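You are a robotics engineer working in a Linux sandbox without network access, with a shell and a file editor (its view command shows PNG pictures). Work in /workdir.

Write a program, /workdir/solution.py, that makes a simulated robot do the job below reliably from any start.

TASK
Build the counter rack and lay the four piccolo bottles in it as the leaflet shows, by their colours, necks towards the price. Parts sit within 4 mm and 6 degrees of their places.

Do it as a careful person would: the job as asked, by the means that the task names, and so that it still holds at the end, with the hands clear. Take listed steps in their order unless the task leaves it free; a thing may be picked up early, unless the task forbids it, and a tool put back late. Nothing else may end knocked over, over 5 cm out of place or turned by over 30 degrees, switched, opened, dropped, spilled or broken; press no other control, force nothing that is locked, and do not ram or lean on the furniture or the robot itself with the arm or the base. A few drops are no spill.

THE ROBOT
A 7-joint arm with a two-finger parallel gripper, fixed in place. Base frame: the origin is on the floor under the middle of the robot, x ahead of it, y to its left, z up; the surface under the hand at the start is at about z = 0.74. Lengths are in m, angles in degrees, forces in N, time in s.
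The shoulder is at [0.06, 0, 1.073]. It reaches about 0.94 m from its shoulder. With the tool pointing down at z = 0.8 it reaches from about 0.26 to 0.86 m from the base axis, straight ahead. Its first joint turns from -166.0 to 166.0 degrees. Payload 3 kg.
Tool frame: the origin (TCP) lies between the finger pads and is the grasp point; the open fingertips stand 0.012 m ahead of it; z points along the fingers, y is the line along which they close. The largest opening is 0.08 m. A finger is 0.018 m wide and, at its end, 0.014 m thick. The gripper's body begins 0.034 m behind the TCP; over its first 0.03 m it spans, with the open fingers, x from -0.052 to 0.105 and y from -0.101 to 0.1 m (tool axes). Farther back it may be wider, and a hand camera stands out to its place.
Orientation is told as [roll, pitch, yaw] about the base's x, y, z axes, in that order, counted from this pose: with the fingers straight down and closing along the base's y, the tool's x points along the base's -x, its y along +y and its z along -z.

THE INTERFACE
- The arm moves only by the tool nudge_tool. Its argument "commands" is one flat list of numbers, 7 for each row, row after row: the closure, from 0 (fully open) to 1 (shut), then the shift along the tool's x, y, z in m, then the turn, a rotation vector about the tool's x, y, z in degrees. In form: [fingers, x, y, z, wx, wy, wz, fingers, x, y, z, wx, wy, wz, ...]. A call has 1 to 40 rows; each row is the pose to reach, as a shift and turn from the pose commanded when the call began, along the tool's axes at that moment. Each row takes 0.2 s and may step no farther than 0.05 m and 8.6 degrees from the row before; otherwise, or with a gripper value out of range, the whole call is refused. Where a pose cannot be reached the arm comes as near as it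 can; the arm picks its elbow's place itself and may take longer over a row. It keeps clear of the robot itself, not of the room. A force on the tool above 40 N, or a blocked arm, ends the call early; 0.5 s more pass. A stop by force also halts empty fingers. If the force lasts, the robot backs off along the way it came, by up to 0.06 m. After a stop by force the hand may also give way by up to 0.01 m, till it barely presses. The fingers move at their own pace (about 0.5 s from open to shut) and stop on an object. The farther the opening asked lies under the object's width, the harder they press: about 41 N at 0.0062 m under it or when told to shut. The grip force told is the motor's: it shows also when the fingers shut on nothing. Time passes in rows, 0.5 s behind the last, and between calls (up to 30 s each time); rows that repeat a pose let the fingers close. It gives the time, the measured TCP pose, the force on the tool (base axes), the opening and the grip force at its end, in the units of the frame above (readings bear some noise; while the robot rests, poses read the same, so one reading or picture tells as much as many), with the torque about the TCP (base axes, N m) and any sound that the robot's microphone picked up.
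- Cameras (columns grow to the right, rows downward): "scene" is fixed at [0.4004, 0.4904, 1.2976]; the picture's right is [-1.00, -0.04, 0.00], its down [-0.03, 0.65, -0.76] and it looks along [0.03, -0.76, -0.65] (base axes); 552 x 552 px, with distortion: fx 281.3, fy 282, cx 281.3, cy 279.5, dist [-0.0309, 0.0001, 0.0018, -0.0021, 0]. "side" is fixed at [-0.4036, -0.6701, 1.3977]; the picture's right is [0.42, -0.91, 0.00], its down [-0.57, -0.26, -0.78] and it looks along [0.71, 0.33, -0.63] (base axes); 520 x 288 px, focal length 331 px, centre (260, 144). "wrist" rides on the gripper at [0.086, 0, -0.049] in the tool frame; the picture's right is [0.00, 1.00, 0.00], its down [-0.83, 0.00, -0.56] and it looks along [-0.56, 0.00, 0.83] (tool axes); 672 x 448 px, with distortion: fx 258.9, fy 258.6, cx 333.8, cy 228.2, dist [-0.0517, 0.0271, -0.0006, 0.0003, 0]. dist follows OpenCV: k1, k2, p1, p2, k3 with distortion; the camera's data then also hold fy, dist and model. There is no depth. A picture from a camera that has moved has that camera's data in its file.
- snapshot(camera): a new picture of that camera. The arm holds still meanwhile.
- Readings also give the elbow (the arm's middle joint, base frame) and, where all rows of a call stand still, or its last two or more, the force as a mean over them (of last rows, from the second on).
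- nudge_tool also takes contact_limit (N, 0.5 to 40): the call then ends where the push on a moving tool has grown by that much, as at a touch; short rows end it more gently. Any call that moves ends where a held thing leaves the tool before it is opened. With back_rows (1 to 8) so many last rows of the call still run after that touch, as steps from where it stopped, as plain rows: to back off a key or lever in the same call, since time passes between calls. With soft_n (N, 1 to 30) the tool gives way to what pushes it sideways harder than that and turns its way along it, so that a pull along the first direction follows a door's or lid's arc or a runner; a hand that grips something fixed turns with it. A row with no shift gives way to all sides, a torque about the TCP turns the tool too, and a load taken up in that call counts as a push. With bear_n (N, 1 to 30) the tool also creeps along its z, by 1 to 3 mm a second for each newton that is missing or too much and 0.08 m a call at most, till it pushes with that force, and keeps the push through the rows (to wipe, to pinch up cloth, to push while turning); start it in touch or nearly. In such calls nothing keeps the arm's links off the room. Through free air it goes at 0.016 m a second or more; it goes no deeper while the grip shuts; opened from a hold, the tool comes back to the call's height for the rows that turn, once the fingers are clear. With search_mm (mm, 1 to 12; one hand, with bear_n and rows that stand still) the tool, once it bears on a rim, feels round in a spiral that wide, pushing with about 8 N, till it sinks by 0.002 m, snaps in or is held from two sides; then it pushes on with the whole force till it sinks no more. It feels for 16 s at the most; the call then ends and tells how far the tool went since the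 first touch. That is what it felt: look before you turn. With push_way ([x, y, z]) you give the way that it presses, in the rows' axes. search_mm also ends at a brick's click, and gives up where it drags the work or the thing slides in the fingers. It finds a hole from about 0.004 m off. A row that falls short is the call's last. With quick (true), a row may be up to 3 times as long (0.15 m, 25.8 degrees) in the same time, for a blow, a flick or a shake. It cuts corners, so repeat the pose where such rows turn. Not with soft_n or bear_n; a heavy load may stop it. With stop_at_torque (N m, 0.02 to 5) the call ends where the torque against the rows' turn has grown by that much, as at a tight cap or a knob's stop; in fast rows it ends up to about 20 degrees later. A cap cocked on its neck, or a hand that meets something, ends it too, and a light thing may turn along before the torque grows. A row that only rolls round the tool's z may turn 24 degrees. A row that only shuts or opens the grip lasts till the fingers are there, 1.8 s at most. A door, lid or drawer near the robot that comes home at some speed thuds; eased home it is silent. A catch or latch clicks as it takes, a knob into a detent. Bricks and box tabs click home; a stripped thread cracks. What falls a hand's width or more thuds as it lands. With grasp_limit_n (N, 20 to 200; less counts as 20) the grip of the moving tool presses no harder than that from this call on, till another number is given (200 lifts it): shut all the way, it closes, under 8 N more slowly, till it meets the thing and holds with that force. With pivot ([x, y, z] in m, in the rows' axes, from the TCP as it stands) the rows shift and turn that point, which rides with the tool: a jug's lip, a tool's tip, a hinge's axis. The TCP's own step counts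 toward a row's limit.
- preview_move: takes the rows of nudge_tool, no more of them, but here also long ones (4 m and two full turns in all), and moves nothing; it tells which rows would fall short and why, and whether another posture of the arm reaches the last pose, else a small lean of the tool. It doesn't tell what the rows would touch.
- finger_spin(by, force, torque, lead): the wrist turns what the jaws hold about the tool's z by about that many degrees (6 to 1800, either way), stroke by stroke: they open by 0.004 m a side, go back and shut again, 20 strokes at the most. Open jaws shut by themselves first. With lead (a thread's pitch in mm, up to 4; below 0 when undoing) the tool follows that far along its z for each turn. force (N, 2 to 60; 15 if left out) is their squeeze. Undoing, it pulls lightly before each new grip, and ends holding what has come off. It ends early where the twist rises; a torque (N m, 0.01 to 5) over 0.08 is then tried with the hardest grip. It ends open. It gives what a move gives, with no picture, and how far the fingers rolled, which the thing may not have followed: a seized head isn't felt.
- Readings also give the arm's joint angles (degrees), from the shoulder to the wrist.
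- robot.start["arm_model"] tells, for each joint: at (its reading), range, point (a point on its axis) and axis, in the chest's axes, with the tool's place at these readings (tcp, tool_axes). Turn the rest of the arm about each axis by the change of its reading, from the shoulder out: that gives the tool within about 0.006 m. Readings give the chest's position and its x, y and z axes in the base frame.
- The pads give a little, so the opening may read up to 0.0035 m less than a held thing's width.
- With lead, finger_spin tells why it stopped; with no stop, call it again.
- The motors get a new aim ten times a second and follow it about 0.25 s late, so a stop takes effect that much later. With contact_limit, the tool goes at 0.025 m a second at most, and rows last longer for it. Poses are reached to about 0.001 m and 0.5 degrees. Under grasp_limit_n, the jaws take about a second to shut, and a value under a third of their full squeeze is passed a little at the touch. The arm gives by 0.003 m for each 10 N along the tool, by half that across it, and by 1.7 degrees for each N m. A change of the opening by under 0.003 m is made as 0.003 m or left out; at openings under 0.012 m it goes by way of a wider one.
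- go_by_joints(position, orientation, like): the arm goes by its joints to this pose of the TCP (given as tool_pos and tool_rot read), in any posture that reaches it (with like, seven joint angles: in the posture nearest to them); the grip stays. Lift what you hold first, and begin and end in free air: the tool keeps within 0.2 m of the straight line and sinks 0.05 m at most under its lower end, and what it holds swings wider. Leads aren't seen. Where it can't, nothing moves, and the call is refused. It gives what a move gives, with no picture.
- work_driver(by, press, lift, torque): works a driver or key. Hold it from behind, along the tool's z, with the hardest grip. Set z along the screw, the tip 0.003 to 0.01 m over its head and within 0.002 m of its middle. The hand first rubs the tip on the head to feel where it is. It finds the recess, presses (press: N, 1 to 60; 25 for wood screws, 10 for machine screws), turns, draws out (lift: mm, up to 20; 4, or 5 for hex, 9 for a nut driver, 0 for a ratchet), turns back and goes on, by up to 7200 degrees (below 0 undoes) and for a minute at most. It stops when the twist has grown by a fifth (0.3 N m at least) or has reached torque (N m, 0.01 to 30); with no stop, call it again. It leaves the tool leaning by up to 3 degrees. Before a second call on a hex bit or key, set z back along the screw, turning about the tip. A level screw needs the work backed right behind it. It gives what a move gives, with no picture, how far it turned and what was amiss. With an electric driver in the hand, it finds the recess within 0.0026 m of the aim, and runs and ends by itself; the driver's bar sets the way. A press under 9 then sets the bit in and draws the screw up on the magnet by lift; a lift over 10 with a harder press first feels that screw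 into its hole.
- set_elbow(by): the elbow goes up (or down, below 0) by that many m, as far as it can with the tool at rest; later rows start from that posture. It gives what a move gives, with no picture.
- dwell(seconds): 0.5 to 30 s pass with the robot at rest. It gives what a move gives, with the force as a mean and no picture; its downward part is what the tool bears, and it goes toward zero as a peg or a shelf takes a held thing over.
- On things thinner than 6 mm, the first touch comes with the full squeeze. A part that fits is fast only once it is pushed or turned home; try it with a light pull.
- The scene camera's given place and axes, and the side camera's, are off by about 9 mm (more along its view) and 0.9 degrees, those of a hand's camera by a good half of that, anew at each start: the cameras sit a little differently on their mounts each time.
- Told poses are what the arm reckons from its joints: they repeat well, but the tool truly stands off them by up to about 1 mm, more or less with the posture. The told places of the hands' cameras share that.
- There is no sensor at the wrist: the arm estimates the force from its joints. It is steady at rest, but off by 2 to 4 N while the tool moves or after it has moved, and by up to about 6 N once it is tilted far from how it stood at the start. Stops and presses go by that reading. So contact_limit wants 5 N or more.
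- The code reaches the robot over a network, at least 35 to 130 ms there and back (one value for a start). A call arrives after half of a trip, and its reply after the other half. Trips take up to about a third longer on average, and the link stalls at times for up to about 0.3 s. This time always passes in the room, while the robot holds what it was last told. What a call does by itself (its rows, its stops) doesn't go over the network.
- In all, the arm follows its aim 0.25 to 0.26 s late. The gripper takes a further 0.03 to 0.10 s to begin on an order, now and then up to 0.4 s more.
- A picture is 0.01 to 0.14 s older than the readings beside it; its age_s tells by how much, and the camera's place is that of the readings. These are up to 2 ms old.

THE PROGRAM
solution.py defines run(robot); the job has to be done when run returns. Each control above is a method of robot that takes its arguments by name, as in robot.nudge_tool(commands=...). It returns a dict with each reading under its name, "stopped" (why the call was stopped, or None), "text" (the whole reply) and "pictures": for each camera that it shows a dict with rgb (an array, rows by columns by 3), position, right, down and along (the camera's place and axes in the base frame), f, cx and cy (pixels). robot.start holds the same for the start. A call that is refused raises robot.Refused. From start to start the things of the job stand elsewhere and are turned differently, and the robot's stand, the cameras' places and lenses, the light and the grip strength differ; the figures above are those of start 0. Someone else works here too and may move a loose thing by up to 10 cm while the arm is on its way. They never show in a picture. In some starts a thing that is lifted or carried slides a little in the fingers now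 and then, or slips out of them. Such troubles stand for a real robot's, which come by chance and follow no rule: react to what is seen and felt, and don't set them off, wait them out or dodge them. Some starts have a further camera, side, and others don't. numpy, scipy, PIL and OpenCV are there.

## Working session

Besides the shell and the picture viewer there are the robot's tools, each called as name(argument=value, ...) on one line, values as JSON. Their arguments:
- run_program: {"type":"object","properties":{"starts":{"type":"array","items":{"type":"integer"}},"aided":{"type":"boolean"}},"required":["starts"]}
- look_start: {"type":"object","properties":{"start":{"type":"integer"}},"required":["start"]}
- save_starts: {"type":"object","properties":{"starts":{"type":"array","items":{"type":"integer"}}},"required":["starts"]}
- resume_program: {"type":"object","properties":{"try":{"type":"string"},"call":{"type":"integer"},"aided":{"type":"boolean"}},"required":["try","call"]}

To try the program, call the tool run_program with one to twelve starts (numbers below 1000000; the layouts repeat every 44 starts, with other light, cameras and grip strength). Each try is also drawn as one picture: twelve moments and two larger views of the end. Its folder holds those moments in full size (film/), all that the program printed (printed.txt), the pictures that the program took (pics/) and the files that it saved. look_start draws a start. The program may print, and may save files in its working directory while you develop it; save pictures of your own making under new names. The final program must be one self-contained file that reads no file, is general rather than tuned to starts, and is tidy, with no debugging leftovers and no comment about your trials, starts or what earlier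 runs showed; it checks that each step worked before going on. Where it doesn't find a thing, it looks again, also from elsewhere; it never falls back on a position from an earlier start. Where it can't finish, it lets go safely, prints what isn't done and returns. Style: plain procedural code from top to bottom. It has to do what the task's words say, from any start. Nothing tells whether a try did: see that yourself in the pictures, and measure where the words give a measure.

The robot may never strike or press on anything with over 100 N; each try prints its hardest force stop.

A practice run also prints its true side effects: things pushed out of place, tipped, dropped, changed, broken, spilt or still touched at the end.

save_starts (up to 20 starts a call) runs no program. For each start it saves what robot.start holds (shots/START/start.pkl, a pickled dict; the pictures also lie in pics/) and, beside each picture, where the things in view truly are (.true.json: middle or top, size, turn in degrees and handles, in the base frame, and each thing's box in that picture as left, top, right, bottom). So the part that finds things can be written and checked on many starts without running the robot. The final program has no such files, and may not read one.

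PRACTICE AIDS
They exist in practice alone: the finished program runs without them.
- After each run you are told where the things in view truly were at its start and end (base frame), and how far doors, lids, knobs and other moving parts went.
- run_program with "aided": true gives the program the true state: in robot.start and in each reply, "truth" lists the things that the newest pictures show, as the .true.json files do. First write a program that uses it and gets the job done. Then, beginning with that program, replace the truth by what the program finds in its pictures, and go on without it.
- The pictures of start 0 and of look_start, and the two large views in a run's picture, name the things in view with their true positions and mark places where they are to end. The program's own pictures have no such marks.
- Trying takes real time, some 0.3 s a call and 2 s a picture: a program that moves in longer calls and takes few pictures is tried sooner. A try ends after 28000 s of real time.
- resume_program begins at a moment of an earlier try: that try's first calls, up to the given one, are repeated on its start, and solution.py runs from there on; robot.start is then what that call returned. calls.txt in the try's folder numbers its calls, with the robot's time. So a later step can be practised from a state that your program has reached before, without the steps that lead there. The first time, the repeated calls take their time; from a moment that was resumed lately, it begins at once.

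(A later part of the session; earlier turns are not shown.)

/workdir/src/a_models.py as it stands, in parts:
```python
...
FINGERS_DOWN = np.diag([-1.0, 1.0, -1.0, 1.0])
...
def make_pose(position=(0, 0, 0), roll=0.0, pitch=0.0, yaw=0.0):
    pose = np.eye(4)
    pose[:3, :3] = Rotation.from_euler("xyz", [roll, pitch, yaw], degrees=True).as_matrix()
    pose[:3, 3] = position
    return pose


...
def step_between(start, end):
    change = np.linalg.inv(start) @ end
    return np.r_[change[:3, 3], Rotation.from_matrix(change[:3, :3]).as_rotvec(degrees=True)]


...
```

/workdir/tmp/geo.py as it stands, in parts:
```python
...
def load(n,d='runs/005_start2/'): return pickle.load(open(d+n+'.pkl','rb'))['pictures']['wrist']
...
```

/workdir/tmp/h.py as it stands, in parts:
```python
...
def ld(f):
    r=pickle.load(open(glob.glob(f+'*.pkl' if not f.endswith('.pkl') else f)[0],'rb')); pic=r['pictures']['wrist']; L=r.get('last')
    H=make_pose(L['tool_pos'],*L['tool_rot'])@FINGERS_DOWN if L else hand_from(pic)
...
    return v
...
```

View /workdir/runs/011_start44/film.png

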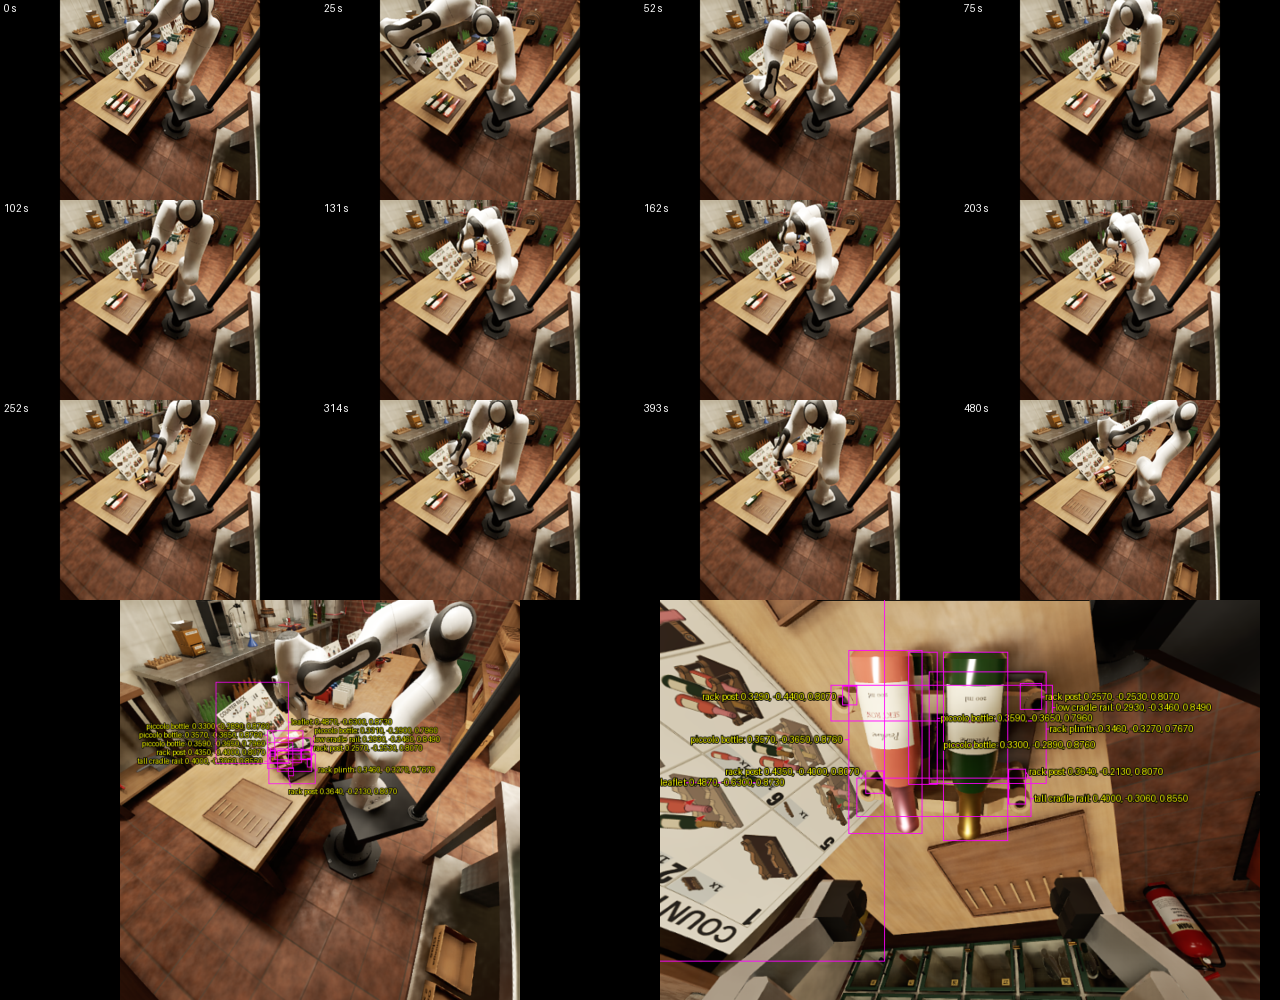

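```bash
cd /workdir && ls runs/011_start44 | grep -v pkl; grep -v '^ *\[' runs/011_start44/log.txt | cut -c1-150 | sed -n '25,400p'
```

```text
calls.txt
film
film.png
log.txt
pics
printed.txt
solution.py
 < plans [plan 9.1 #0 o0.061 green bottle(576.0 -52.1 773.4 | 89.7 -0.1 -45.0) m+0.22/95 inhand(20.0 -0.0 -0.0 | -90.0 0.0 -90.0), plan 9.2 #0 o0.061 
 > pick plan 9.1 #0 o0.061 green bottle(576.0 -52.1 773.4 | 89.7 -0.1 -45.0) m+0.22/95 inhand(20.0 -0.0 -0.0 | -90.0 0.0 -90.0)
  < best_fit green bottle(576.5 -52.0 776.0 | 89.5 0.0 -45.1) m+0.36/146  
  < best_fit green bottle(576.9 -51.4 775.8 | 90.1 0.0 -45.2) m+0.12/122  
   < best_fit green bottle(575.4 -53.2 809.4 | 89.1 -0.1 -45.2) m-0.07/120  
  < measure_hold True  (22.3 1.6 1.0 | -90.5 -0.1 -89.9)
 < pick True cpu0.2 
 > place 0
    < best_fit green bottle(361.7 -361.5 840.4 | 89.1 0.2 110.9) m-0.07/121  
   < measure_hold True  (22.5 1.7 1.5 | -90.9 -0.0 -90.0)
   < best_fit rack(347.6 -326.2 740.2 | 0.2 0.4 110.9) m-0.03/638  
    < best_fit green bottle(360.2 -361.6 817.7 | 89.0 0.2 110.8) m-0.10/123  
   < measure_hold True  (22.6 1.7 2.3 | -91.7 -0.0 -90.0)
   < best_fit rack(347.6 -326.2 740.4 | -0.0 0.1 110.9) m-0.09/599  
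  < line_up (336.4 -371.3 799.5 | 179.9 1.7 20.9)  
  > lower_into (336.4 -371.3 799.5 | 179.9 1.7 20.9)
  < lower_into True cpu0.0 
  < best_fit green bottle(360.5 -363.7 796.9 | 89.3 0.3 110.9) m+0.39/145  
  < best_fit rack(347.6 -325.6 740.4 | -0.2 -0.1 110.8) m+0.06/920  
 < place True cpu0.6 
 < plans [plan 6.4 #1 o0.061 pink bottle(523.7 0.8 773.6 | 89.8 0.1 -45.1) m+0.14/103 inhand(20.0 0.0 0.0 | -90.0 0.0 -90.0), plan 7.2 #1 o0.061 pink 
 > pick plan 6.4 #1 o0.061 pink bottle(523.7 0.8 773.6 | 89.8 0.1 -45.1) m+0.14/103 inhand(20.0 0.0 0.0 | -90.0 0.0 -90.0)
  < best_fit pink bottle(524.5 0.4 775.7 | 89.6 -0.0 -45.2) m+0.38/148  
  < best_fit pink bottle(524.7 0.9 775.8 | 90.0 -0.0 -45.1) m+0.15/122  
   < best_fit pink bottle(523.2 -1.1 810.8 | 90.0 -0.1 -45.1) m-0.11/120  
  < measure_hold True  (22.3 1.8 -0.4 | -89.6 0.0 -89.9)
 < pick True cpu0.2 
 > place 1
    < best_fit pink bottle(331.9 -285.7 840.0 | 88.6 -0.3 111.1) m-0.14/120  
   < measure_hold True  (22.7 1.7 0.5 | -90.5 0.1 -89.8)
   < best_fit rack(347.8 -325.7 740.0 | -0.2 -0.1 110.8) m-0.03/514  
    < best_fit pink bottle(331.6 -286.5 818.4 | 90.1 -0.1 110.8) m-0.13/120  
   < measure_hold True  (22.6 1.8 0.2 | -90.2 0.1 -89.9)
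   < best_fit rack(347.7 -325.6 739.9 | -0.3 0.6 110.9) m-0.05/444  
  < line_up (307.5 -295.7 795.6 | 179.3 -0.1 21.1)  
  > lower_into (307.5 -295.7 795.6 | 179.3 -0.1 21.1)
  < lower_into True cpu0.0 
  < best_fit pink bottle(331.9 -288.9 796.0 | 89.6 -0.2 110.9) m+0.31/145  
  < best_fit rack(348.1 -325.9 740.0 | -0.2 0.3 110.9) m+0.05/868  
 < place True cpu0.6 
 < plans [plan 2.8 #4 o0.036 post(234.7 -572.4 800.8 | -0.1 -0.2 0.0) m+0.12/44 inhand(0.0 -0.0 17.0 | -180.0 0.0 -90.0), plan 2.8 #4 o0.036 post(234.
 > pick plan 2.8 #4 o0.036 post(234.7 -572.4 800.8 | -0.1 -0.2 0.0) m+0.12/44 inhand(0.0 -0.0 17.0 | -180.0 0.0 -90.0)
  < best_fit post(234.6 -572.9 800.0 | -0.1 -0.2 0.3) m+0.08/105  
  < best_fit post(234.7 -573.3 798.5 | -0.1 -0.0 0.3) m-0.06/156  
   < best_fit post(235.9 -572.7 834.1 | -0.5 -0.0 -163.0) m-0.13/133  
  < measure_hold True  (-2.9 1.5 17.8 | 179.6 0.1 -89.7)
 < pick True cpu0.2 
 > place 4
    < best_fit post(437.6 -397.8 851.7 | -0.1 0.0 -128.9) m-0.12/133  
   < measure_hold True  (-3.1 1.6 17.9 | 179.6 0.3 -89.8)
   < best_fit rack(348.1 -326.1 740.6 | 0.1 -0.2 110.9) m+0.10/625  
    < best_fit post(436.3 -398.7 829.2 | -0.1 0.3 -129.2) m-0.13/134  
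   < measure_hold True  (-3.2 1.6 17.8 | -180.0 0.2 -89.7)
   < best_fit rack(348.3 -325.8 740.6 | 0.2 -0.4 110.9) m+0.06/621  
  < line_up (434.2 -398.7 824.4 | 179.7 -0.5 141.2)  
  > lower_into (434.2 -398.7 824.4 | 179.7 -0.5 141.2)
  < lower_into True cpu0.0 
  < best_fit post(436.6 -398.4 808.0 | 0.0 -0.1 110.9) m+0.05/106  
  < best_fit rack(348.0 -325.5 740.5 | 0.0 -0.4 110.8) m+0.12/570  
 < place True cpu0.6 
 < plans [plan 2.6 #2 o0.036 post(190.8 -612.4 800.7 | -0.5 0.1 -0.0) m+0.10/45 inhand(0.0 0.0 17.0 | -180.0 0.0 -90.0), plan 2.6 #2 o0.036 post(190.8
 > pick plan 2.6 #2 o0.036 post(190.8 -612.4 800.7 | -0.5 0.1 -0.0) m+0.10/45 inhand(0.0 0.0 17.0 | -180.0 0.0 -90.0)
  < best_fit post(190.6 -613.0 799.5 | -0.1 -0.1 -0.3) m+0.03/107  
  < best_fit post(190.7 -613.8 798.6 | -0.0 -0.2 -0.4) m-0.07/155  
   < best_fit post(192.3 -610.8 834.2 | 2.0 -0.2 -168.0) m-0.11/138  
  < measure_hold True  (-0.5 1.5 16.6 | -177.9 0.7 -90.3)
 < pick True cpu0.2 
 > place 2
    < best_fit post(331.2 -439.0 851.8 | -2.6 0.1 -144.2) m-0.11/132  
   < measure_hold True  (-2.6 1.5 17.5 | 179.9 0.6 -90.3)
   < best_fit rack(348.2 -325.5 740.7 | -0.2 -0.4 110.8) m+0.09/830  
    < best_fit post(330.4 -438.7 827.8 | -0.4 0.9 -144.2) m-0.12/133  
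   < measure_hold True  (-3.2 1.5 17.8 | 179.9 0.6 -90.3)
   < best_fit rack(348.4 -325.8 740.9 | -0.3 -0.4 110.8) m+0.08/722  
  < line_up (327.3 -438.6 824.6 | 179.0 -0.3 125.5)  
  > lower_into (327.3 -438.6 824.6 | 179.0 -0.3 125.5)
  < lower_into True cpu0.0 
  < best_fit post(330.7 -439.0 807.5 | -0.2 -0.1 111.0) m+0.03/106  
  < best_fit rack(348.4 -325.3 740.7 | -0.2 -0.4 110.8) m+0.11/753  
 < place True cpu0.8 
 < plans [plan 5.1 #5 o0.036 post(146.6 -653.0 800.3 | -0.0 0.0 0.0) m+0.09/46 inhand(-0.0 0.0 17.0 | -180.0 0.0 -90.0), plan 5.1 #5 o0.036 post(146.6
 > pick plan 5.1 #5 o0.036 post(146.6 -653.0 800.3 | -0.0 0.0 0.0) m+0.09/46 inhand(-0.0 0.0 17.0 | -180.0 0.0 -90.0)
  < best_fit post(147.1 -653.6 799.1 | 0.0 0.1 -0.1) m+0.04/106  
  < best_fit post(147.2 -653.9 798.4 | -0.1 -0.1 -0.1) m-0.06/158  
   < best_fit post(148.7 -653.6 832.7 | -0.5 -0.8 -172.3) m-0.11/133  
  < measure_hold True  (-2.7 1.3 17.5 | 179.4 0.7 -90.1)
 < pick True cpu0.2 
 > place 5
    < best_fit post(366.2 -211.0 851.8 | -0.1 0.1 -114.4) m-0.15/133  
   < measure_hold True  (-2.7 1.5 17.4 | 179.4 0.5 -90.1)
   < best_fit rack(348.3 -325.7 739.7 | 0.2 -0.4 110.8) m+0.02/769  
    < best_fit post(366.0 -211.9 828.9 | -0.1 0.2 -114.3) m-0.13/132  
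   < measure_hold True  (-2.9 1.5 17.4 | 179.6 0.5 -90.1)
   < best_fit rack(348.7 -325.6 739.8 | 0.2 -0.4 110.8) m-0.02/657  
  < line_up (363.5 -212.6 824.7 | 179.3 -0.0 155.7)  
  > lower_into (363.5 -212.6 824.7 | 179.3 -0.0 155.7)
  < lower_into True cpu0.0 
  < best_fit post(366.2 -211.8 807.7 | -0.1 0.0 110.8) m+0.07/106  
  < best_fit rack(348.5 -325.8 739.8 | 0.1 -0.4 110.7) m+0.02/756  
 < place True cpu1.0 
 < plans [plan 5.0 #3 o0.036 post(101.9 -694.1 798.5 | 0.3 -0.2 -0.0) m+0.14/45 inhand(-0.0 -0.0 17.0 | -180.0 0.0 -75.0), plan 5.0 #3 o0.036 post(101
 > pick plan 5.0 #3 o0.036 post(101.9 -694.1 798.5 | 0.3 -0.2 -0.0) m+0.14/45 inhand(-0.0 -0.0 17.0 | -180.0 0.0 -75.0)
  < best_fit post(103.9 -694.6 798.6 | 0.3 0.0 0.0) m+0.02/107  
  < best_fit post(103.7 -694.8 798.5 | -0.0 -0.2 -0.0) m-0.09/156  
   < best_fit post(105.3 -694.3 833.4 | -0.3 -0.4 -176.3) m-0.14/133  
  < measure_hold True  (-2.5 1.3 16.8 | -179.6 0.7 -75.0)
 < pick True cpu0.2 
 > place 3
    < best_fit post(258.8 -250.7 852.6 | 2.3 0.9 -144.4) m-0.12/137  
   < measure_hold True  (-1.6 1.6 16.4 | -177.2 -0.1 -75.0)
   < best_fit rack(349.0 -326.1 740.0 | -0.1 -0.1 110.9) m+0.07/617  
    < best_fit post(259.8 -252.5 828.7 | -0.3 0.0 -144.0) m-0.14/136  
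   < measure_hold True  (-1.6 1.6 16.4 | -177.2 0.1 -75.0)
   < best_fit rack(348.7 -326.3 740.4 | -0.0 -0.0 110.8) m+0.05/613  
  < line_up (258.1 -253.9 823.9 | 179.1 -2.7 140.8)  
  > lower_into (258.1 -253.9 823.9 | 179.1 -2.7 140.8)
  < lower_into True cpu0.0 
  < best_fit post(259.5 -252.4 807.5 | -0.1 -0.2 110.8) m-0.02/106  
  < best_fit rack(348.7 -325.7 739.8 | -0.0 -0.3 110.8) m+0.06/682  
 < place True cpu1.2 
 < plans [plan 4.3 #6 o0.036 low rail(106.0 -565.9 745.0 | 3.1 0.8 42.6) m+0.13/194 inhand(0.0 -0.0 17.0 | 180.0 0.0 -0.0), plan 4.7 #6 o0.036 low rai
 > pick plan 4.3 #6 o0.036 low rail(106.0 -565.9 745.0 | 3.1 0.8 42.6) m+0.13/194 inhand(0.0 -0.0 17.0 | 180.0 0.0 -0.0)
  < best_fit low rail(108.2 -566.9 748.9 | 0.6 0.0 42.7) m+0.08/320  
  < best_fit low rail(108.2 -566.9 749.9 | 0.3 -0.1 42.7) m+0.01/200  
   < best_fit low rail(107.6 -566.6 784.9 | 0.8 -0.3 42.8) m-0.02/187  
  < measure_hold True  (-3.8 1.6 15.8 | -179.7 0.3 0.2)
 < pick True cpu0.3 
 > place 6
    < best_fit low rail(294.9 -343.3 880.4 | -0.3 -0.0 110.8) m-0.00/188  
   < measure_hold True  (-3.8 1.6 15.6 | -179.9 0.2 0.2)
   < best_fit rack(348.7 -325.4 739.7 | 0.2 -0.2 110.6) m+0.12/782  
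    < best_fit low rail(295.1 -343.4 857.6 | 0.1 -0.3 110.8) m-0.05/188  
   < measure_hold True  (-3.8 1.7 15.6 | -180.0 0.2 0.1)
   < best_fit rack(348.6 -325.6 739.8 | 0.1 -0.3 110.7) m+0.10/802  
  < line_up (292.8 -343.2 851.5 | -179.9 -0.1 110.8)  
  > lower_into (292.8 -343.2 851.5 | -179.9 -0.1 110.8)
  < lower_into True cpu0.0 
  < best_fit low rail(295.2 -345.4 836.4 | 0.1 -0.1 110.8) m+0.07/326  
  < best_fit rack(348.4 -325.5 740.0 | 0.2 -0.5 110.8) m+0.12/784  
 < place True cpu1.0 
 < plans [plan 5.2 #7 o0.036 tall rail(46.6 -500.2 747.4 | -0.3 0.1 42.5) m+0.19/230 inhand(0.0 0.0 23.0 | 180.0 0.0 -0.0), plan 5.6 #7 o0.036 tall ra
 > pick plan 5.2 #7 o0.036 tall rail(46.6 -500.2 747.4 | -0.3 0.1 42.5) m+0.19/230 inhand(0.0 0.0 23.0 | 180.0 0.0 -0.0)
  < best_fit tall rail(47.6 -501.0 749.3 | -0.2 -0.3 42.7) m+0.17/346  
  < best_fit tall rail(47.4 -501.1 749.5 | 0.0 -0.4 42.7) m+0.05/199  
   < best_fit tall rail(47.5 -501.0 783.9 | -0.1 -0.6 42.7) m+0.01/202  
  < measure_hold True  (-2.9 1.7 23.0 | -179.9 0.0 -0.0)
 < pick True cpu0.3 
 > place 7
    < best_fit tall rail(401.0 -303.5 881.4 | -0.2 -0.1 110.4) m+0.06/199  
   < measure_hold True  (-3.1 1.6 22.8 | -179.9 -0.3 0.0)
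   < best_fit rack(348.2 -325.6 740.0 | 0.1 -0.5 110.7) m+0.12/676  
    < best_fit tall rail(401.8 -304.1 857.7 | -0.1 -0.3 110.4) m+0.08/199  
   < measure_hold True  (-3.2 1.6 22.7 | -179.8 -0.3 0.0)
   < best_fit rack(348.1 -326.0 739.7 | 0.2 -0.3 110.8) m+0.07/668  
  < line_up (399.3 -304.0 858.3 | 180.0 -0.6 110.9)  
  > lower_into (399.3 -304.0 858.3 | 180.0 -0.6 110.9)
  < lower_into True cpu0.0 
  < best_fit tall rail(401.8 -304.7 836.6 | 0.2 -0.1 110.8) m+0.14/346  
  < best_fit rack(348.1 -325.6 739.7 | 0.1 -0.5 110.8) m+0.07/824  
 < place True cpu1.2 
 < plans [plan 8.2 #8 o0.061 pink bottle(628.2 -104.4 773.9 | 89.9 -0.0 -44.8) m+0.12/90 inhand(20.0 0.0 0.0 | -90.0 0.0 -90.0), plan 8.4 #8 o0.061 pi
 > pick plan 8.2 #8 o0.061 pink bottle(628.2 -104.4 773.9 | 89.9 -0.0 -44.8) m+0.12/90 inhand(20.0 0.0 0.0 | -90.0 0.0 -90.0)
  < best_fit pink bottle(629.0 -104.6 775.7 | 89.6 0.1 -45.2) m+0.37/145  
  < best_fit pink bottle(629.3 -104.0 775.9 | 90.0 0.2 -45.1) m+0.08/126  
   < best_fit pink bottle(628.7 -104.2 810.9 | 90.0 -0.1 -45.1) m+0.16/126  
  < measure_hold True  (20.2 1.6 -0.7 | -89.3 -0.0 -90.3)
 < pick True cpu0.2 
 > place 8
    < best_fit pink bottle(360.1 -361.5 920.9 | 89.8 0.2 110.8) m+0.14/124  
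   < measure_hold True  (20.3 1.6 -0.8 | -89.3 -0.1 -90.3)
   < best_fit rack(347.8 -325.7 739.6 | -0.0 -0.3 110.8) m+0.04/861  
    < best_fit pink bottle(361.0 -361.8 897.2 | 89.9 -0.5 110.8) m+0.16/124  
   < measure_hold True  (20.3 1.6 -0.8 | -89.3 -0.2 -90.3)
   < best_fit rack(347.8 -325.5 740.0 | -0.0 -0.4 110.7) m+0.03/870  
  < line_up (338.9 -370.7 874.7 | -179.5 -0.7 20.4)  
  > lower_into (338.9 -370.7 874.7 | -179.5 -0.7 20.4)
  < lower_into True cpu0.0 
  < best_fit pink bottle(362.2 -362.2 877.0 | 89.1 -0.1 110.8) m+0.38/146  
  < best_fit rack(348.2 -325.4 739.6 | -0.2 -0.3 110.8) m+0.09/1131  
 < place True cpu1.5 
 < plans [plan 1.5 #8 o0.061 pink bottle(362.2 -362.2 877.0 | 89.1 -0.1 110.8) m+0.38/146 inhand(-20.0 0.0 0.0 | -90.0 -0.0 90.0), plan 2.3 #8 o0.061 
 > pick plan 1.5 #8 o0.061 pink bottle(362.2 -362.2 877.0 | 89.1 -0.1 110.8) m+0.38/146 inhand(-20.0 0.0 0.0 | -90.0 -0.0 90.0)
  < best_fit pink bottle(362.3 -362.5 877.3 | 87.6 -0.1 111.1) m+0.08/218  
  < best_fit pink bottle(362.9 -361.3 876.6 | 89.8 -0.1 110.4) m-0.14/146  
   < best_fit pink bottle(363.5 -363.1 910.2 | 88.8 -0.0 111.4) m-0.15/153  
  < measure_hold True  (-20.2 0.0 1.5 | -88.7 -0.3 89.4)
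 < pick True cpu0.3 
 > place 8
    < best_fit pink bottle(359.2 -364.2 921.0 | 90.0 0.0 110.6) m-0.13/150  
   < measure_hold True  (-20.2 0.2 1.4 | -88.7 -0.2 89.5)
   < best_fit rack(348.1 -325.5 740.1 | 0.3 -0.1 110.6) m-0.03/670  
    < best_fit pink bottle(360.0 -365.5 898.8 | 90.4 -0.2 110.7) m-0.11/149  
   < measure_hold True  (-20.2 0.5 1.0 | -88.4 -0.2 89.5)
   < best_fit rack(347.8 -325.5 740.2 | 0.5 -0.1 110.5) m-0.03/681  
  < line_up (340.4 -371.5 876.8 | 179.7 1.1 -160.1)  
  > lower_into (340.4 -371.5 876.8 | 179.7 1.1 -160.1)
  < lower_into True cpu0.0 
  < best_fit pink bottle(359.1 -363.5 876.9 | 89.8 0.1 110.6) m+0.14/215  
  < best_fit rack(348.3 -325.5 739.8 | 0.4 -0.2 110.8) m+0.09/1169  
 < place True cpu1.8 
 < plans [plan 7.6 #9 o0.061 green bottle(681.2 -157.8 773.5 | 90.0 -0.1 -45.5) m+0.14/86 inhand(20.0 0.0 0.0 | -90.0 0.0 -90.0), plan 8.4 #9 o0.061 g
 > pick plan 7.6 #9 o0.061 green bottle(681.2 -157.8 773.5 | 90.0 -0.1 -45.5) m+0.14/86 inhand(20.0 0.0 0.0 | -90.0 0.0 -90.0)
  < best_fit green bottle(680.9 -157.4 776.1 | 89.4 0.2 -45.2) m+0.39/147  
  < best_fit green bottle(681.3 -156.7 776.2 | 90.0 0.2 -45.2) m+0.11/121  
   < best_fit green bottle(680.8 -156.3 810.6 | 90.2 -0.1 -45.3) m+0.11/123  
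  < measure_hold True  (20.3 1.6 0.2 | -89.5 -0.1 -89.8)
 < pick True cpu0.2 
 > place 9
    < best_fit green bottle(332.8 -286.0 920.9 | 89.5 -0.0 111.0) m+0.14/123  
   < measure_hold True  (20.4 1.7 0.3 | -89.7 -0.0 -89.8)
   < best_fit rack(348.1 -325.8 739.3 | -0.0 -0.1 110.8) m+0.02/674  
    < best_fit green bottle(332.5 -286.6 897.6 | 89.4 0.0 110.9) m+0.17/123  
   < measure_hold True  (20.4 1.7 0.2 | -89.6 -0.1 -89.9)
   < best_fit rack(348.4 -326.0 739.5 | -0.2 0.1 110.8) m+0.02/691  
  < line_up (310.3 -295.7 875.5 | 180.0 -0.6 20.9)  
  > lower_into (310.3 -295.7 875.5 | 180.0 -0.6 20.9)
  < lower_into True cpu0.0 
  < best_fit green bottle(334.4 -287.5 877.0 | 89.0 0.1 110.6) m+0.41/145  
  < best_fit rack(348.5 -326.0 739.5 | -0.1 -0.3 110.8) m+0.08/982  
 < place True cpu1.6 
 < plans [plan 3.6 #9 o0.061 green bottle(334.4 -287.5 877.0 | 89.0 0.1 110.6) m+0.41/145 inhand(-20.0 0.0 0.0 | -90.0 8.0 90.0), plan 3.8 #9 o0.061 g
 > pick plan 3.6 #9 o0.061 green bottle(334.4 -287.5 877.0 | 89.0 0.1 110.6) m+0.41/145 inhand(-20.0 0.0 0.0 | -90.0 8.0 90.0)
  < best_fit green bottle(334.7 -287.0 877.0 | 89.8 0.0 110.6) m+0.15/215  
  < best_fit green bottle(334.8 -287.0 876.8 | 89.7 0.1 110.7) m+0.11/146  
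   < best_fit green bottle(334.4 -286.8 910.5 | 89.8 -0.0 110.7) m+0.08/149  
  < measure_hold True  (-19.5 1.1 1.3 | -90.4 8.3 90.0)
 < pick True cpu0.3 
 > place 9
    < best_fit green bottle(331.3 -290.8 920.7 | 90.4 0.0 111.2) m+0.04/149  
   < measure_hold True  (-19.5 1.1 1.4 | -90.4 8.3 90.0)
   < best_fit rack(348.9 -324.9 740.0 | 0.2 -0.2 110.9) m+0.02/259  
    < best_fit green bottle(332.8 -289.8 898.1 | 90.4 -0.1 110.7) m+0.07/149  
   < measure_hold True  (-19.5 1.1 1.4 | -90.4 8.4 90.0)
   < best_fit rack(348.5 -324.8 739.7 | 0.4 -0.2 110.8) m-0.04/327  
  < line_up (313.6 -296.7 877.6 | -171.8 -0.7 -159.2)  
  > lower_into (313.6 -296.7 877.6 | -171.8 -0.7 -159.2)
  < lower_into True cpu0.0 
  < best_fit green bottle(332.9 -287.9 874.8 | 88.7 -0.1 110.8) m+0.13/214  
  < best_fit rack(348.9 -325.4 739.8 | 0.4 -0.1 110.7) m+0.09/962  
 < place True cpu1.9 
 placed 0 green bottle (-40.0 1.3 56.6 | 89.4 0.4 0.0)
 placed 1 pink bottle (40.0 1.7 56.2 | 89.7 -0.5 -0.1)
 placed 2 post (-99.6 56.7 67.7 | -0.1 0.3 0.2)
 placed 3 post (100.5 57.3 67.2 | -0.0 0.1 0.0)
 placed 4 post (-99.1 -56.8 68.2 | 0.0 0.3 0.1)
 placed 5 post (100.7 -56.9 67.4 | -0.2 0.4 0.1)
 placed 6 low rail (1.1 57.2 96.1 | -0.2 0.3 0.0)
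 placed 7 tall rail (1.3 -57.4 97.0 | 0.0 0.4 0.1)
 placed 8 pink bottle (-38.9 4.5 137.2 | 89.4 0.3 -0.2)
 placed 9 green bottle (41.0 2.6 134.9 | 88.3 0.0 0.1)
```

```bash
cd /workdir && awk '/> place 8/{c++} c==1' runs/011_start44/log.txt | head -32 | cut -c1-200; awk '/> place 4/{c++} c==1' runs/011_start44/log.txt | head -30 | cut -c1-200
```

```text
 > place 8
   [270] t 347.8 4  [0.6424, -0.0901, 0.9202] [0.0, 0.7, 44.6] F [0.6, 0.1, -4.6] w 0.0516 q [-10, 18, 1, 118, -1, 44, -52]  
   [271] t 353.0 22  [0.4153, -0.3001, 0.9204] [0.0, 0.8, -108.5] F [0.8, -0.1, -4.2] w 0.0516 q [-18, 0, -23, 143, 2, 37, 67]  
   [272] t 355.1 8  [0.3396, -0.3702, 0.92] [0.1, 0.7, -159.1] F [1.9, 0.1, -3.6] w 0.0516 q [-24, 0, -29, 144, 1, 36, 105]  
   [273] t 356.1 2  [0.3395, -0.3705, 0.9195] [0.1, 0.7, -159.5] F [1.2, -0.3, -4.9] w 0.0516 q [-24, 0, -29, 144, 1, 36, 106]  
   [274] t 357.1 2  [0.3387, -0.3703, 0.92] [0.1, 0.7, -159.5] F [0.4, -0.5, -5.2] w 0.0516 q [-24, 0, -29, 144, 1, 36, 106]  
   [275] pic 59
    < best_fit pink bottle(360.1 -361.5 920.9 | 89.8 0.2 110.8) m+0.14/124  
   < measure_hold True  (20.3 1.6 -0.8 | -89.3 -0.1 -90.3)
   < best_fit rack(347.8 -325.7 739.6 | -0.0 -0.3 110.8) m+0.04/861  
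   [276] t 358.6 2  [0.3383, -0.3703, 0.8968] [-0.3, 1.0, -160.0] F [1.3, -0.2, -3.6] w 0.0516 q [-24, 4, -29, 144, 5, 32, 103]  
   [277] t 359.6 2  [0.3393, -0.3707, 0.8964] [-0.6, 0.6, -159.5] F [-0.6, -0.3, -4.0] w 0.0516 q [-24, 4, -29, 144, 5, 33, 103]  
   [278] t 360.5 2  [0.3393, -0.3708, 0.8964] [-0.6, 0.6, -159.5] F [-0.7, -0.2, -4.3] w 0.0516 q [-24, 4, -29, 144, 5, 33, 103]  
   [279] pic 60
    < best_fit pink bottle(361.0 -361.8 897.2 | 89.9 -0.5 110.8) m+0.16/124  
   < measure_hold True  (20.3 1.6 -0.8 | -89.3 -0.2 -90.3)
   < best_fit rack(347.8 -325.5 740.0 | -0.0 -0.4 110.7) m+0.03/870  
   [280] t 362.0 2  [0.3381, -0.3704, 0.8911] [-0.3, 1.0, -159.5] F [1.3, -0.4, -2.9] w 0.0516 q [-24, 5, -29, 144, 6, 32, 102]  
   [281] t 363.0 2  [0.3388, -0.3713, 0.8921] [-0.6, 0.6, -159.5] F [0.2, 0.6, -4.7] w 0.0516 q [-24, 5, -29, 144, 6, 32, 102]  
   [282] t 363.9 2  [0.3392, -0.3704, 0.8921] [-0.6, 0.6, -159.5] F [0.5, 0.0, -4.2] w 0.0516 q [-24, 5, -29, 144, 6, 32, 102]  
  < line_up (338.9 -370.7 874.7 | -179.5 -0.7 20.4)  
  > lower_into (338.9 -370.7 874.7 | -179.5 -0.7 20.4)
   [283] t 366.2 8 {'contact_limit': 10} [0.3397, -0.3715, 0.876] [-0.3, 0.7, -159.6] F [-0.7, 0.4, -3.0] w 0.0516 q [-24, 7, -28, 144, 8, 30, 100] STOP stopped in row 8: the force on the tool changed
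  < lower_into True cpu0.0 
  [284] t 367.6 3  [0.3397, -0.3715, 0.8761] [-0.3, 0.7, -159.6] F [-0.7, 0.0, -0.4] w 0.0616 q [-24, 7, -28, 144, 8, 30, 100]  
  [285] t 369.1 5  [0.3388, -0.3725, 0.9508] [-0.3, 0.7, -159.6] F [1.2, -0.4, -1.7] w 0.0616 q [-24, -4, -30, 142, -2, 41, 108]  
  [286] t 370.5 3  [0.3388, -0.3726, 0.9508] [-0.3, 0.7, -159.6] F [1.1, -0.3, -1.5] w 0.0796 q [-24, -4, -30, 142, -2, 41, 108]  
  [287] pic 61
  < best_fit pink bottle(362.2 -362.2 877.0 | 89.1 -0.1 110.8) m+0.38/146  
  < best_fit rack(348.2 -325.4 739.6 | -0.2 -0.3 110.8) m+0.09/1131  
 < place True cpu1.5 
 < plans [plan 1.5 #8 o0.061 pink bottle(362.2 -362.2 877.0 | 89.1 -0.1 110.8) m+0.38/146 inhand(-20.0 0.0 0.0 | -90.0 -0.0 90.0), plan 2.3 #8 o0.061 pink bottle(362.2 -362.2 877.0 | 89.1 -0.1 110.8) 
 > place 4
   [96] t 139.6 3  [0.2341, -0.5728, 0.9248] [0.0, 0.0, -72.8] F [-0.2, -0.2, -1.0] w 0.0192 q [-43, 22, -32, 116, 16, 46, -11]  
   [97] t 141.8 8  [0.434, -0.3982, 0.9236] [0.0, -0.2, -39.2] F [-0.7, -0.3, -0.3] w 0.0192 q [-26, 12, -21, 128, 7, 41, -12]  
   [98] t 142.9 3  [0.4335, -0.3985, 0.8695] [-0.2, -0.6, -38.7] F [0.1, 0.3, -0.5] w 0.0192 q [-27, 19, -19, 128, 11, 34, -16]  
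   [99] t 143.9 2  [0.434, -0.3989, 0.8697] [0.3, -0.4, -38.7] F [0.3, -0.7, 0.6] w 0.0192 q [-27, 19, -19, 128, 11, 34, -16]  
   [100] t 144.9 2  [0.4347, -0.3976, 0.8697] [0.3, -0.4, -38.7] F [-0.4, -0.1, 0.8] w 0.0192 q [-27, 19, -19, 128, 11, 34, -16]  
   [101] pic 23
    < best_fit post(437.6 -397.8 851.7 | -0.1 0.0 -128.9) m-0.12/133  
   < measure_hold True  (-3.1 1.6 17.9 | 179.6 0.3 -89.8)
   < best_fit rack(348.1 -326.1 740.6 | 0.1 -0.2 110.9) m+0.10/625  
   [102] t 146.1 2  [0.433, -0.3988, 0.8473] [-0.1, -0.2, -39.0] F [1.1, -0.8, -1.3] w 0.0192 q [-28, 22, -18, 128, 13, 32, -17]  
   [103] t 147.1 2  [0.434, -0.3992, 0.847] [0.4, 0.0, -39.0] F [-0.5, 0.1, -0.5] w 0.0192 q [-28, 22, -18, 128, 13, 32, -17]  
   [104] t 148.1 2  [0.4331, -0.3989, 0.8471] [0.4, 0.0, -38.9] F [-0.2, -0.8, -0.2] w 0.0192 q [-28, 22, -18, 128, 13, 32, -17]  
   [105] pic 24
    < best_fit post(436.3 -398.7 829.2 | -0.1 0.3 -129.2) m-0.13/134  
   < measure_hold True  (-3.2 1.6 17.8 | -180.0 0.2 -89.7)
   < best_fit rack(348.3 -325.8 740.6 | 0.2 -0.4 110.9) m+0.06/621  
   [106] t 149.3 2  [0.4343, -0.3986, 0.841] [0.2, 0.5, -38.5] F [0.7, -0.3, 0.2] w 0.0192 q [-28, 23, -18, 127, 13, 32, -18]  
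   [107] t 150.3 2  [0.4344, -0.3987, 0.8415] [0.2, 0.5, -38.9] F [-0.1, 0.5, -0.2] w 0.0192 q [-28, 23, -18, 127, 13, 32, -17]  
  < line_up (434.2 -398.7 824.4 | 179.7 -0.5 141.2)  
  > lower_into (434.2 -398.7 824.4 | 179.7 -0.5 141.2)
   [108] t 152.6 8 {'contact_limit': 10} [0.4343, -0.3992, 0.8253] [0.2, 0.3, -39.0] F [-0.1, 0.5, 2.0] w 0.0192 q [-29, 25, -17, 127, 14, 30, -18] STOP stopped in row 8: the force on the tool changed
  < lower_into True cpu0.0 
  [109] t 154.0 3  [0.4343, -0.3992, 0.8253] [0.2, 0.3, -39.0] F [-0.1, 0.7, 1.0] w 0.0364 q [-29, 25, -17, 127, 14, 30, -18]  
  [110] t 155.6 5  [0.4341, -0.3995, 0.9002] [0.2, 0.3, -39.0] F [1.1, -1.2, 0.1] w 0.0364 q [-26, 15, -20, 127, 9, 39, -14]  
  [111] t 156.9 3  [0.4341, -0.3995, 0.9001] [0.2, 0.3, -39.0] F [0.9, -1.2, 0.0] w 0.08 q [-26, 15, -20, 127, 9, 39, -14]  
  [112] pic 25
  < best_fit post(436.6 -398.4 808.0 | 0.0 -0.1 110.9) m+0.05/106  
  < best_fit rack(348.0 -325.5 740.5 | 0.0 -0.4 110.8) m+0.12/570  
 < place True cpu0.6 
```

```bash
cd /workdir && cat tmp/h.py tmp/show.py; cat > tmp/t12.py <<'EOF'
import sys,pickle,numpy as np
np.set_printoptions(suppress=True,precision=1,linewidth=200)
r=sys.argv[1]
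for n in map(int,sys.argv[2:]):
    d=pickle.load(open(f'{r}/{n:03d}.pkl','rb'))
    print(n,d['last']['tool_pos'],d['last']['tool_rot'])
    for t in d['truth']:
        if 'bottle' in t['name'] or 'plinth' in t['name']: print('   ',{k:v for k,v in t.items() if k not in('box','size')})
EOF
python tmp/t12.py runs/011_start44 58 60 61 | cut -c1-200
```

```text
import sys,glob,pickle,time,types,os
import numpy as np,cv2
S=types.ModuleType('S')
exec(compile(''.join(open(f).read() for f in sorted(glob.glob('/workdir/src/[a-y]_*.py'))),'S','exec'),S.__dict__)
globals().update({k:v for k,v in S.__dict__.items() if not k.startswith('__')})
def hand_from(pic):
    A=np.array([pic['right'],pic['down'],pic['along']]).T; B=np.array([[0,1,0],[-.8269,0,-.5623],[-.5623,0,.8269]]).T
    H=np.eye(4); H[:3,:3]=Rotation.from_matrix(A@B.T).as_matrix(); H[:3,3]=pic['position']-H[:3,:3]@[.0849,0.0006,-.0492]; return H
def ld(f):
    r=pickle.load(open(glob.glob(f+'*.pkl' if not f.endswith('.pkl') else f)[0],'rb')); pic=r['pictures']['wrist']; L=r.get('last')
    H=make_pose(L['tool_pos'],*L['tool_rot'])@FINGERS_DOWN if L else hand_from(pic)
    state.lens=r['lens'] if 'lens' in r else np.linalg.inv(H)@told_pose(pic); v=make_view(pic,L['grip_width'] if L else .08); v.rgb=pic['rgb']; v.name=f
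    v.truth=[t for t in (r.get('truth') or (L or {}).get('truth') or []) if any(k in t['name'] for k in('rack','cradle','piccolo'))]
    return v
def true_things(v):
    out=[]; b=iter(['green','pink','pink','green'])
    for t in v.truth:
        c=np.array(t['centre']); n=t['name']
        if 'plinth' in n: k,p='rack',make_pose(c-[0,0,.027],yaw=t['yaw'])
        elif 'post' in n: k,p='post',make_pose(c)
        elif 'rail' in n: k=n.replace('cradle ',''); p=make_pose(c-[0,0,t['size'][2]/2],yaw=t['yaw'])
        else: k,p=next(b)+' bottle',make_pose(c,pitch=90,yaw=t['yaw']-90)
        out.append(SimpleNamespace(kind=k,pose=p,tilt=t['tilt']))
    return out
def draw(v,things,sc=2,screens=(),im=None):
    if im is None: im=cv2.resize(v.rgb[:,:,::-1],None,fx=sc,fy=sc,interpolation=cv2.INTER_CUBIC)
    for t in things:
        p,n,w=outline(v,t.kind,t.pose,list(screens)+faces_of([o for o in things if o is not t]))
        for q in project(v,apply(t.pose,p)): cv2.circle(im,tuple(int(x) for x in np.rint(((q+.5)*sc-.5)*8)),5,(255,255,0),-1,cv2.LINE_AA,3)
    return im
np.set_printoptions(suppress=True,linewidth=200,precision=3)
import sys,cv2,numpy as np,pickle,glob
out=sys.argv[1]; nc=int(sys.argv[2]); sc=float(sys.argv[3]); ims=[]
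for a in sys.argv[4:]:
    f=glob.glob(a+'*.pkl')[0]; im=pickle.load(open(f,'rb'))['pictures']['wrist']['rgb'][:,:,::-1]
    im=cv2.resize(im,None,fx=sc,fy=sc,interpolation=cv2.INTER_AREA if sc<1 else cv2.INTER_CUBIC); cv2.putText(im,f[5:-4],(3,14),0,.45,(0,255,255),1); ims.append(im)
while len(ims)%nc: ims.append(ims[0]*0)
cv2.imwrite(out,np.vstack([np.hstack(ims[i:i+nc]) for i in range(0,len(ims),nc)]))
58 [0.6425, -0.0906, 0.81] [0.0, 0.7, 44.6]
    {'name': 'rack plinth', 'centre': [0.346, -0.327, 0.767], 'yaw': 111.0, 'tilt': 0, 'foot_top_z': [0.74, 0.794]}
    {'name': 'piccolo bottle', 'centre': [0.359, -0.365, 0.796], 'yaw': 111.0, 'tilt': 90, 'foot_top_z': [0.769, 0.823]}
    {'name': 'piccolo bottle', 'centre': [0.331, -0.29, 0.796], 'yaw': 111.0, 'tilt': 90, 'foot_top_z': [0.77, 0.822]}
    {'name': 'piccolo bottle', 'centre': [0.626, -0.106, 0.81], 'yaw': -45.0, 'tilt': 90, 'foot_top_z': [0.782, 0.837]}
    {'name': 'piccolo bottle', 'centre': [0.679, -0.159, 0.775], 'yaw': -45.0, 'tilt': 90, 'foot_top_z': [0.747, 0.802]}
60 [0.3393, -0.3708, 0.8964] [-0.6, 0.6, -159.5]
    {'name': 'rack plinth', 'centre': [0.346, -0.327, 0.767], 'yaw': 111.0, 'tilt': 0, 'foot_top_z': [0.74, 0.794]}
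    {'name': 'piccolo bottle', 'centre': [0.359, -0.365, 0.796], 'yaw': 111.0, 'tilt': 90, 'foot_top_z': [0.769, 0.823]}
    {'name': 'piccolo bottle', 'centre': [0.331, -0.29, 0.796], 'yaw': 111.0, 'tilt': 90, 'foot_top_z': [0.77, 0.822]}
    {'name': 'piccolo bottle', 'centre': [0.361, -0.363, 0.896], 'yaw': 111.0, 'tilt': 90, 'foot_top_z': [0.869, 0.924]}
    {'name': 'piccolo bottle', 'centre': [0.679, -0.159, 0.775], 'yaw': -45.0, 'tilt': 90, 'foot_top_z': [0.747, 0.802]}
61 [0.3388, -0.3726, 0.9508] [-0.3, 0.7, -159.6]
    {'name': 'rack plinth', 'centre': [0.346, -0.327, 0.767], 'yaw': 111.0, 'tilt': 0, 'foot_top_z': [0.74, 0.794]}
    {'name': 'piccolo bottle', 'centre': [0.359, -0.365, 0.796], 'yaw': 111.0, 'tilt': 90, 'foot_top_z': [0.769, 0.823]}
    {'name': 'piccolo bottle', 'centre': [0.331, -0.29, 0.796], 'yaw': 111.0, 'tilt': 90, 'foot_top_z': [0.77, 0.822]}
    {'name': 'piccolo bottle', 'centre': [0.361, -0.363, 0.876], 'yaw': 111.0, 'tilt': 90, 'foot_top_z': [0.848, 0.903]}
    {'name': 'piccolo bottle', 'centre': [0.679, -0.159, 0.775], 'yaw': -45.0, 'tilt': 90, 'foot_top_z': [0.747, 0.802]}
```

```bash
cd /workdir && cat > tmp/t12.py <<'EOF'
from h import *
r=sys.argv[1]
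for n in map(int,sys.argv[2:]):
    d=pickle.load(open(f'{r}/{n:03d}.pkl','rb')); L=d['last']
    H=make_pose(L['tool_pos'],*L['tool_rot'])@FINGERS_DOWN
    v=ld(f'{r}/{n:03d}.pkl')
    print(n,L['tool_pos'],L['tool_rot'],step_between(H,v.hand)*[1e3,1e3,1e3,1,1,1],d['pictures']['wrist']['position'])
print(d['lens'],d['mount'])
EOF
OMP_NUM_THREADS=1 python tmp/t12.py runs/011_start44 1 5 10 11 12 13 23 24 56 57 58 59 60 61 | cut -c1-200
```

```text
1 [0.4236, -0.426, 1.0831] [-0.1, 20.0, -45.1] [ 1.181  0.552 -0.053 -0.107  0.021 -0.044] [ 0.38  -0.379  1.159]
5 [0.3684, -0.2839, 0.9663] [0.2, 20.1, 60.9] [-0.266 -2.443 -0.81   0.062  0.093  0.068] [ 0.339 -0.339  1.043]
10 [0.5908, -0.038, 0.8101] [-0.1, 0.4, 44.9] [-0.698 -1.515 -0.062  0.041  0.036  0.048] [ 0.531 -0.097  0.86 ]
11 [0.3379, -0.3714, 0.8423] [0.1, -0.3, -159.2] [ 3.185 -2.531  0.301 -0.04   0.245 -0.04 ] [ 0.42  -0.339  0.891]
12 [0.3363, -0.3716, 0.8207] [0.2, -1.0, -159.2] [ 3.3   -2.595  0.382  0.009  0.288 -0.013] [ 0.419 -0.339  0.869]
13 [0.3386, -0.3707, 0.8732] [0.1, -1.5, -158.9] [ 3.02  -2.478  0.385 -0.034  0.201  0.023] [ 0.421 -0.338  0.92 ]
23 [0.4347, -0.3976, 0.8697] [0.3, -0.4, -38.7] [ 0.834 -0.041  0.068 -0.027  0.04  -0.028] [ 0.368 -0.343  0.918]
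24 [0.4331, -0.3989, 0.8471] [0.4, 0.0, -38.9] [ 0.852  0.492  0.145 -0.076  0.087  0.046] [ 0.368 -0.344  0.896]
56 [0.6431, -0.0901, 0.8492] [0.2, -0.1, 45.1] [-0.767 -1.649  0.004  0.107 -0.031 -0.004] [ 0.584 -0.15   0.898]
57 [0.6434, -0.0905, 0.7751] [-0.2, 0.6, 44.6] [-0.64  -1.848  0.072  0.014  0.063  0.031] [ 0.584 -0.149  0.825]
58 [0.6425, -0.0906, 0.81] [0.0, 0.7, 44.6] [-0.857 -1.613  0.075  0.083  0.038  0.046] [ 0.583 -0.149  0.86 ]
59 [0.3387, -0.3703, 0.92] [0.1, 0.7, -159.5] [ 2.874 -2.362  0.258 -0.004  0.199  0.02 ] [ 0.42  -0.339  0.971]
60 [0.3393, -0.3708, 0.8964] [-0.6, 0.6, -159.5] [ 3.237 -2.461  0.364  0.034  0.232  0.052] [ 0.421 -0.34   0.947]
61 [0.3388, -0.3726, 0.9508] [-0.3, 0.7, -159.6] [ 3.198 -2.47   0.203  0.03   0.224 -0.042] [ 0.42  -0.342  1.001]
[[-0.    -0.826 -0.564  0.085]
 [ 1.    -0.     0.     0.002]
 [-0.    -0.564  0.826 -0.049]
 [ 0.     0.     0.     1.   ]] [-0.     0.002  0.003 -0.211  0.387  0.505]
```

```bash
cd /workdir && python - <<'EOF'
import pickle,glob
for f in sorted(glob.glob('runs/005_start2/*.pkl'))[:2]+sorted(glob.glob('runs/009_start44/*.pkl'))[:1]:
    d=pickle.load(open(f,'rb')); print(f,list(d.keys())); print(d.get('text'))
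    print({k:v for k,v in d['pictures']['wrist'].items() if k!='rgb'})
EOF
head -20 runs/011_start44/calls.txt | cut -c1-200; cat runs/011_start44/pics/$(ls runs/011_start44/pics | grep json | sed -n 5p)
```

```text
runs/005_start2/f0.pkl ['stopped', 'text', 'taken', 'pictures']
taken
{'position': array([0.5309, 0.3967, 0.8749]), 'right': array([-0.5621,  0.8271,  0.0089]), 'down': array([0.3929, 0.2575, 0.8828]), 'along': array([ 0.7278,  0.4996, -0.4696]), 'f': 258.9, 'cx': 333.8, 'cy': 228.2, 'fy': 258.6, 'dist': array([-0.0517,  0.0271, -0.0006,  0.0003,  0.    ]), 'model': 'radial', 'age_s': 0.037}
runs/005_start2/f1.pkl ['stopped', 'text', 'taken', 'pictures']
taken
{'position': array([0.5524, 0.4112, 0.8614]), 'right': array([-0.5624,  0.8269,  0.0091]), 'down': array([0.3927, 0.2573, 0.883 ]), 'along': array([ 0.7277,  0.5001, -0.4694]), 'f': 258.9, 'cx': 333.8, 'cy': 228.2, 'fy': 258.6, 'dist': array([-0.0517,  0.0271, -0.0006,  0.0003,  0.    ]), 'model': 'radial', 'age_s': 0.026}
runs/009_start44/001.pkl ['pictures', 'truth', 'lens', 'mount', 'last']
None
{'position': array([ 0.2257, -0.5059,  1.1995]), 'right': array([0.9146, 0.4044, 0.0024]), 'down': array([ 0.3914, -0.8867,  0.2461]), 'along': array([ 0.1017, -0.2241, -0.9692]), 'f': 258.9, 'cx': 333.8, 'cy': 228.2, 'fy': 258.6, 'dist': array([-0.0517,  0.0271, -0.0006,  0.0003,  0.    ]), 'model': 'radial', 'age_s': 0.017}
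1 1.2 s nudge_tool
2 3.4 s nudge_tool
3 3.4 s snapshot
4 7.4 s nudge_tool
5 7.4 s snapshot
6 9.6 s nudge_tool
7 9.7 s snapshot
8 12.5 s nudge_tool
9 12.5 s snapshot
10 17.5 s nudge_tool
11 19.1 s nudge_tool
12 19.2 s snapshot
13 21.9 s nudge_tool
14 24.9 s nudge_tool
15 25.0 s snapshot
16 33.3 s nudge_tool
17 33.3 s snapshot
18 37.8 s nudge_tool
19 41.0 s nudge_tool
20 42.2 s nudge_tool
{"position": [0.4167, -0.2269, 1.0413], "right": [0.7552, 0.6554, 0.0018], "down": [0.6279, -0.7242, 0.2852], "along": [0.1882, -0.2143, -0.9585], "f": 258.9, "cx": 333.8, "cy": 228.2, "fy": 258.6, "dist": [-0.0517, 0.0271, -0.0006, 0.0003, 0], "model": "radial", "age_s": 0.016}
```

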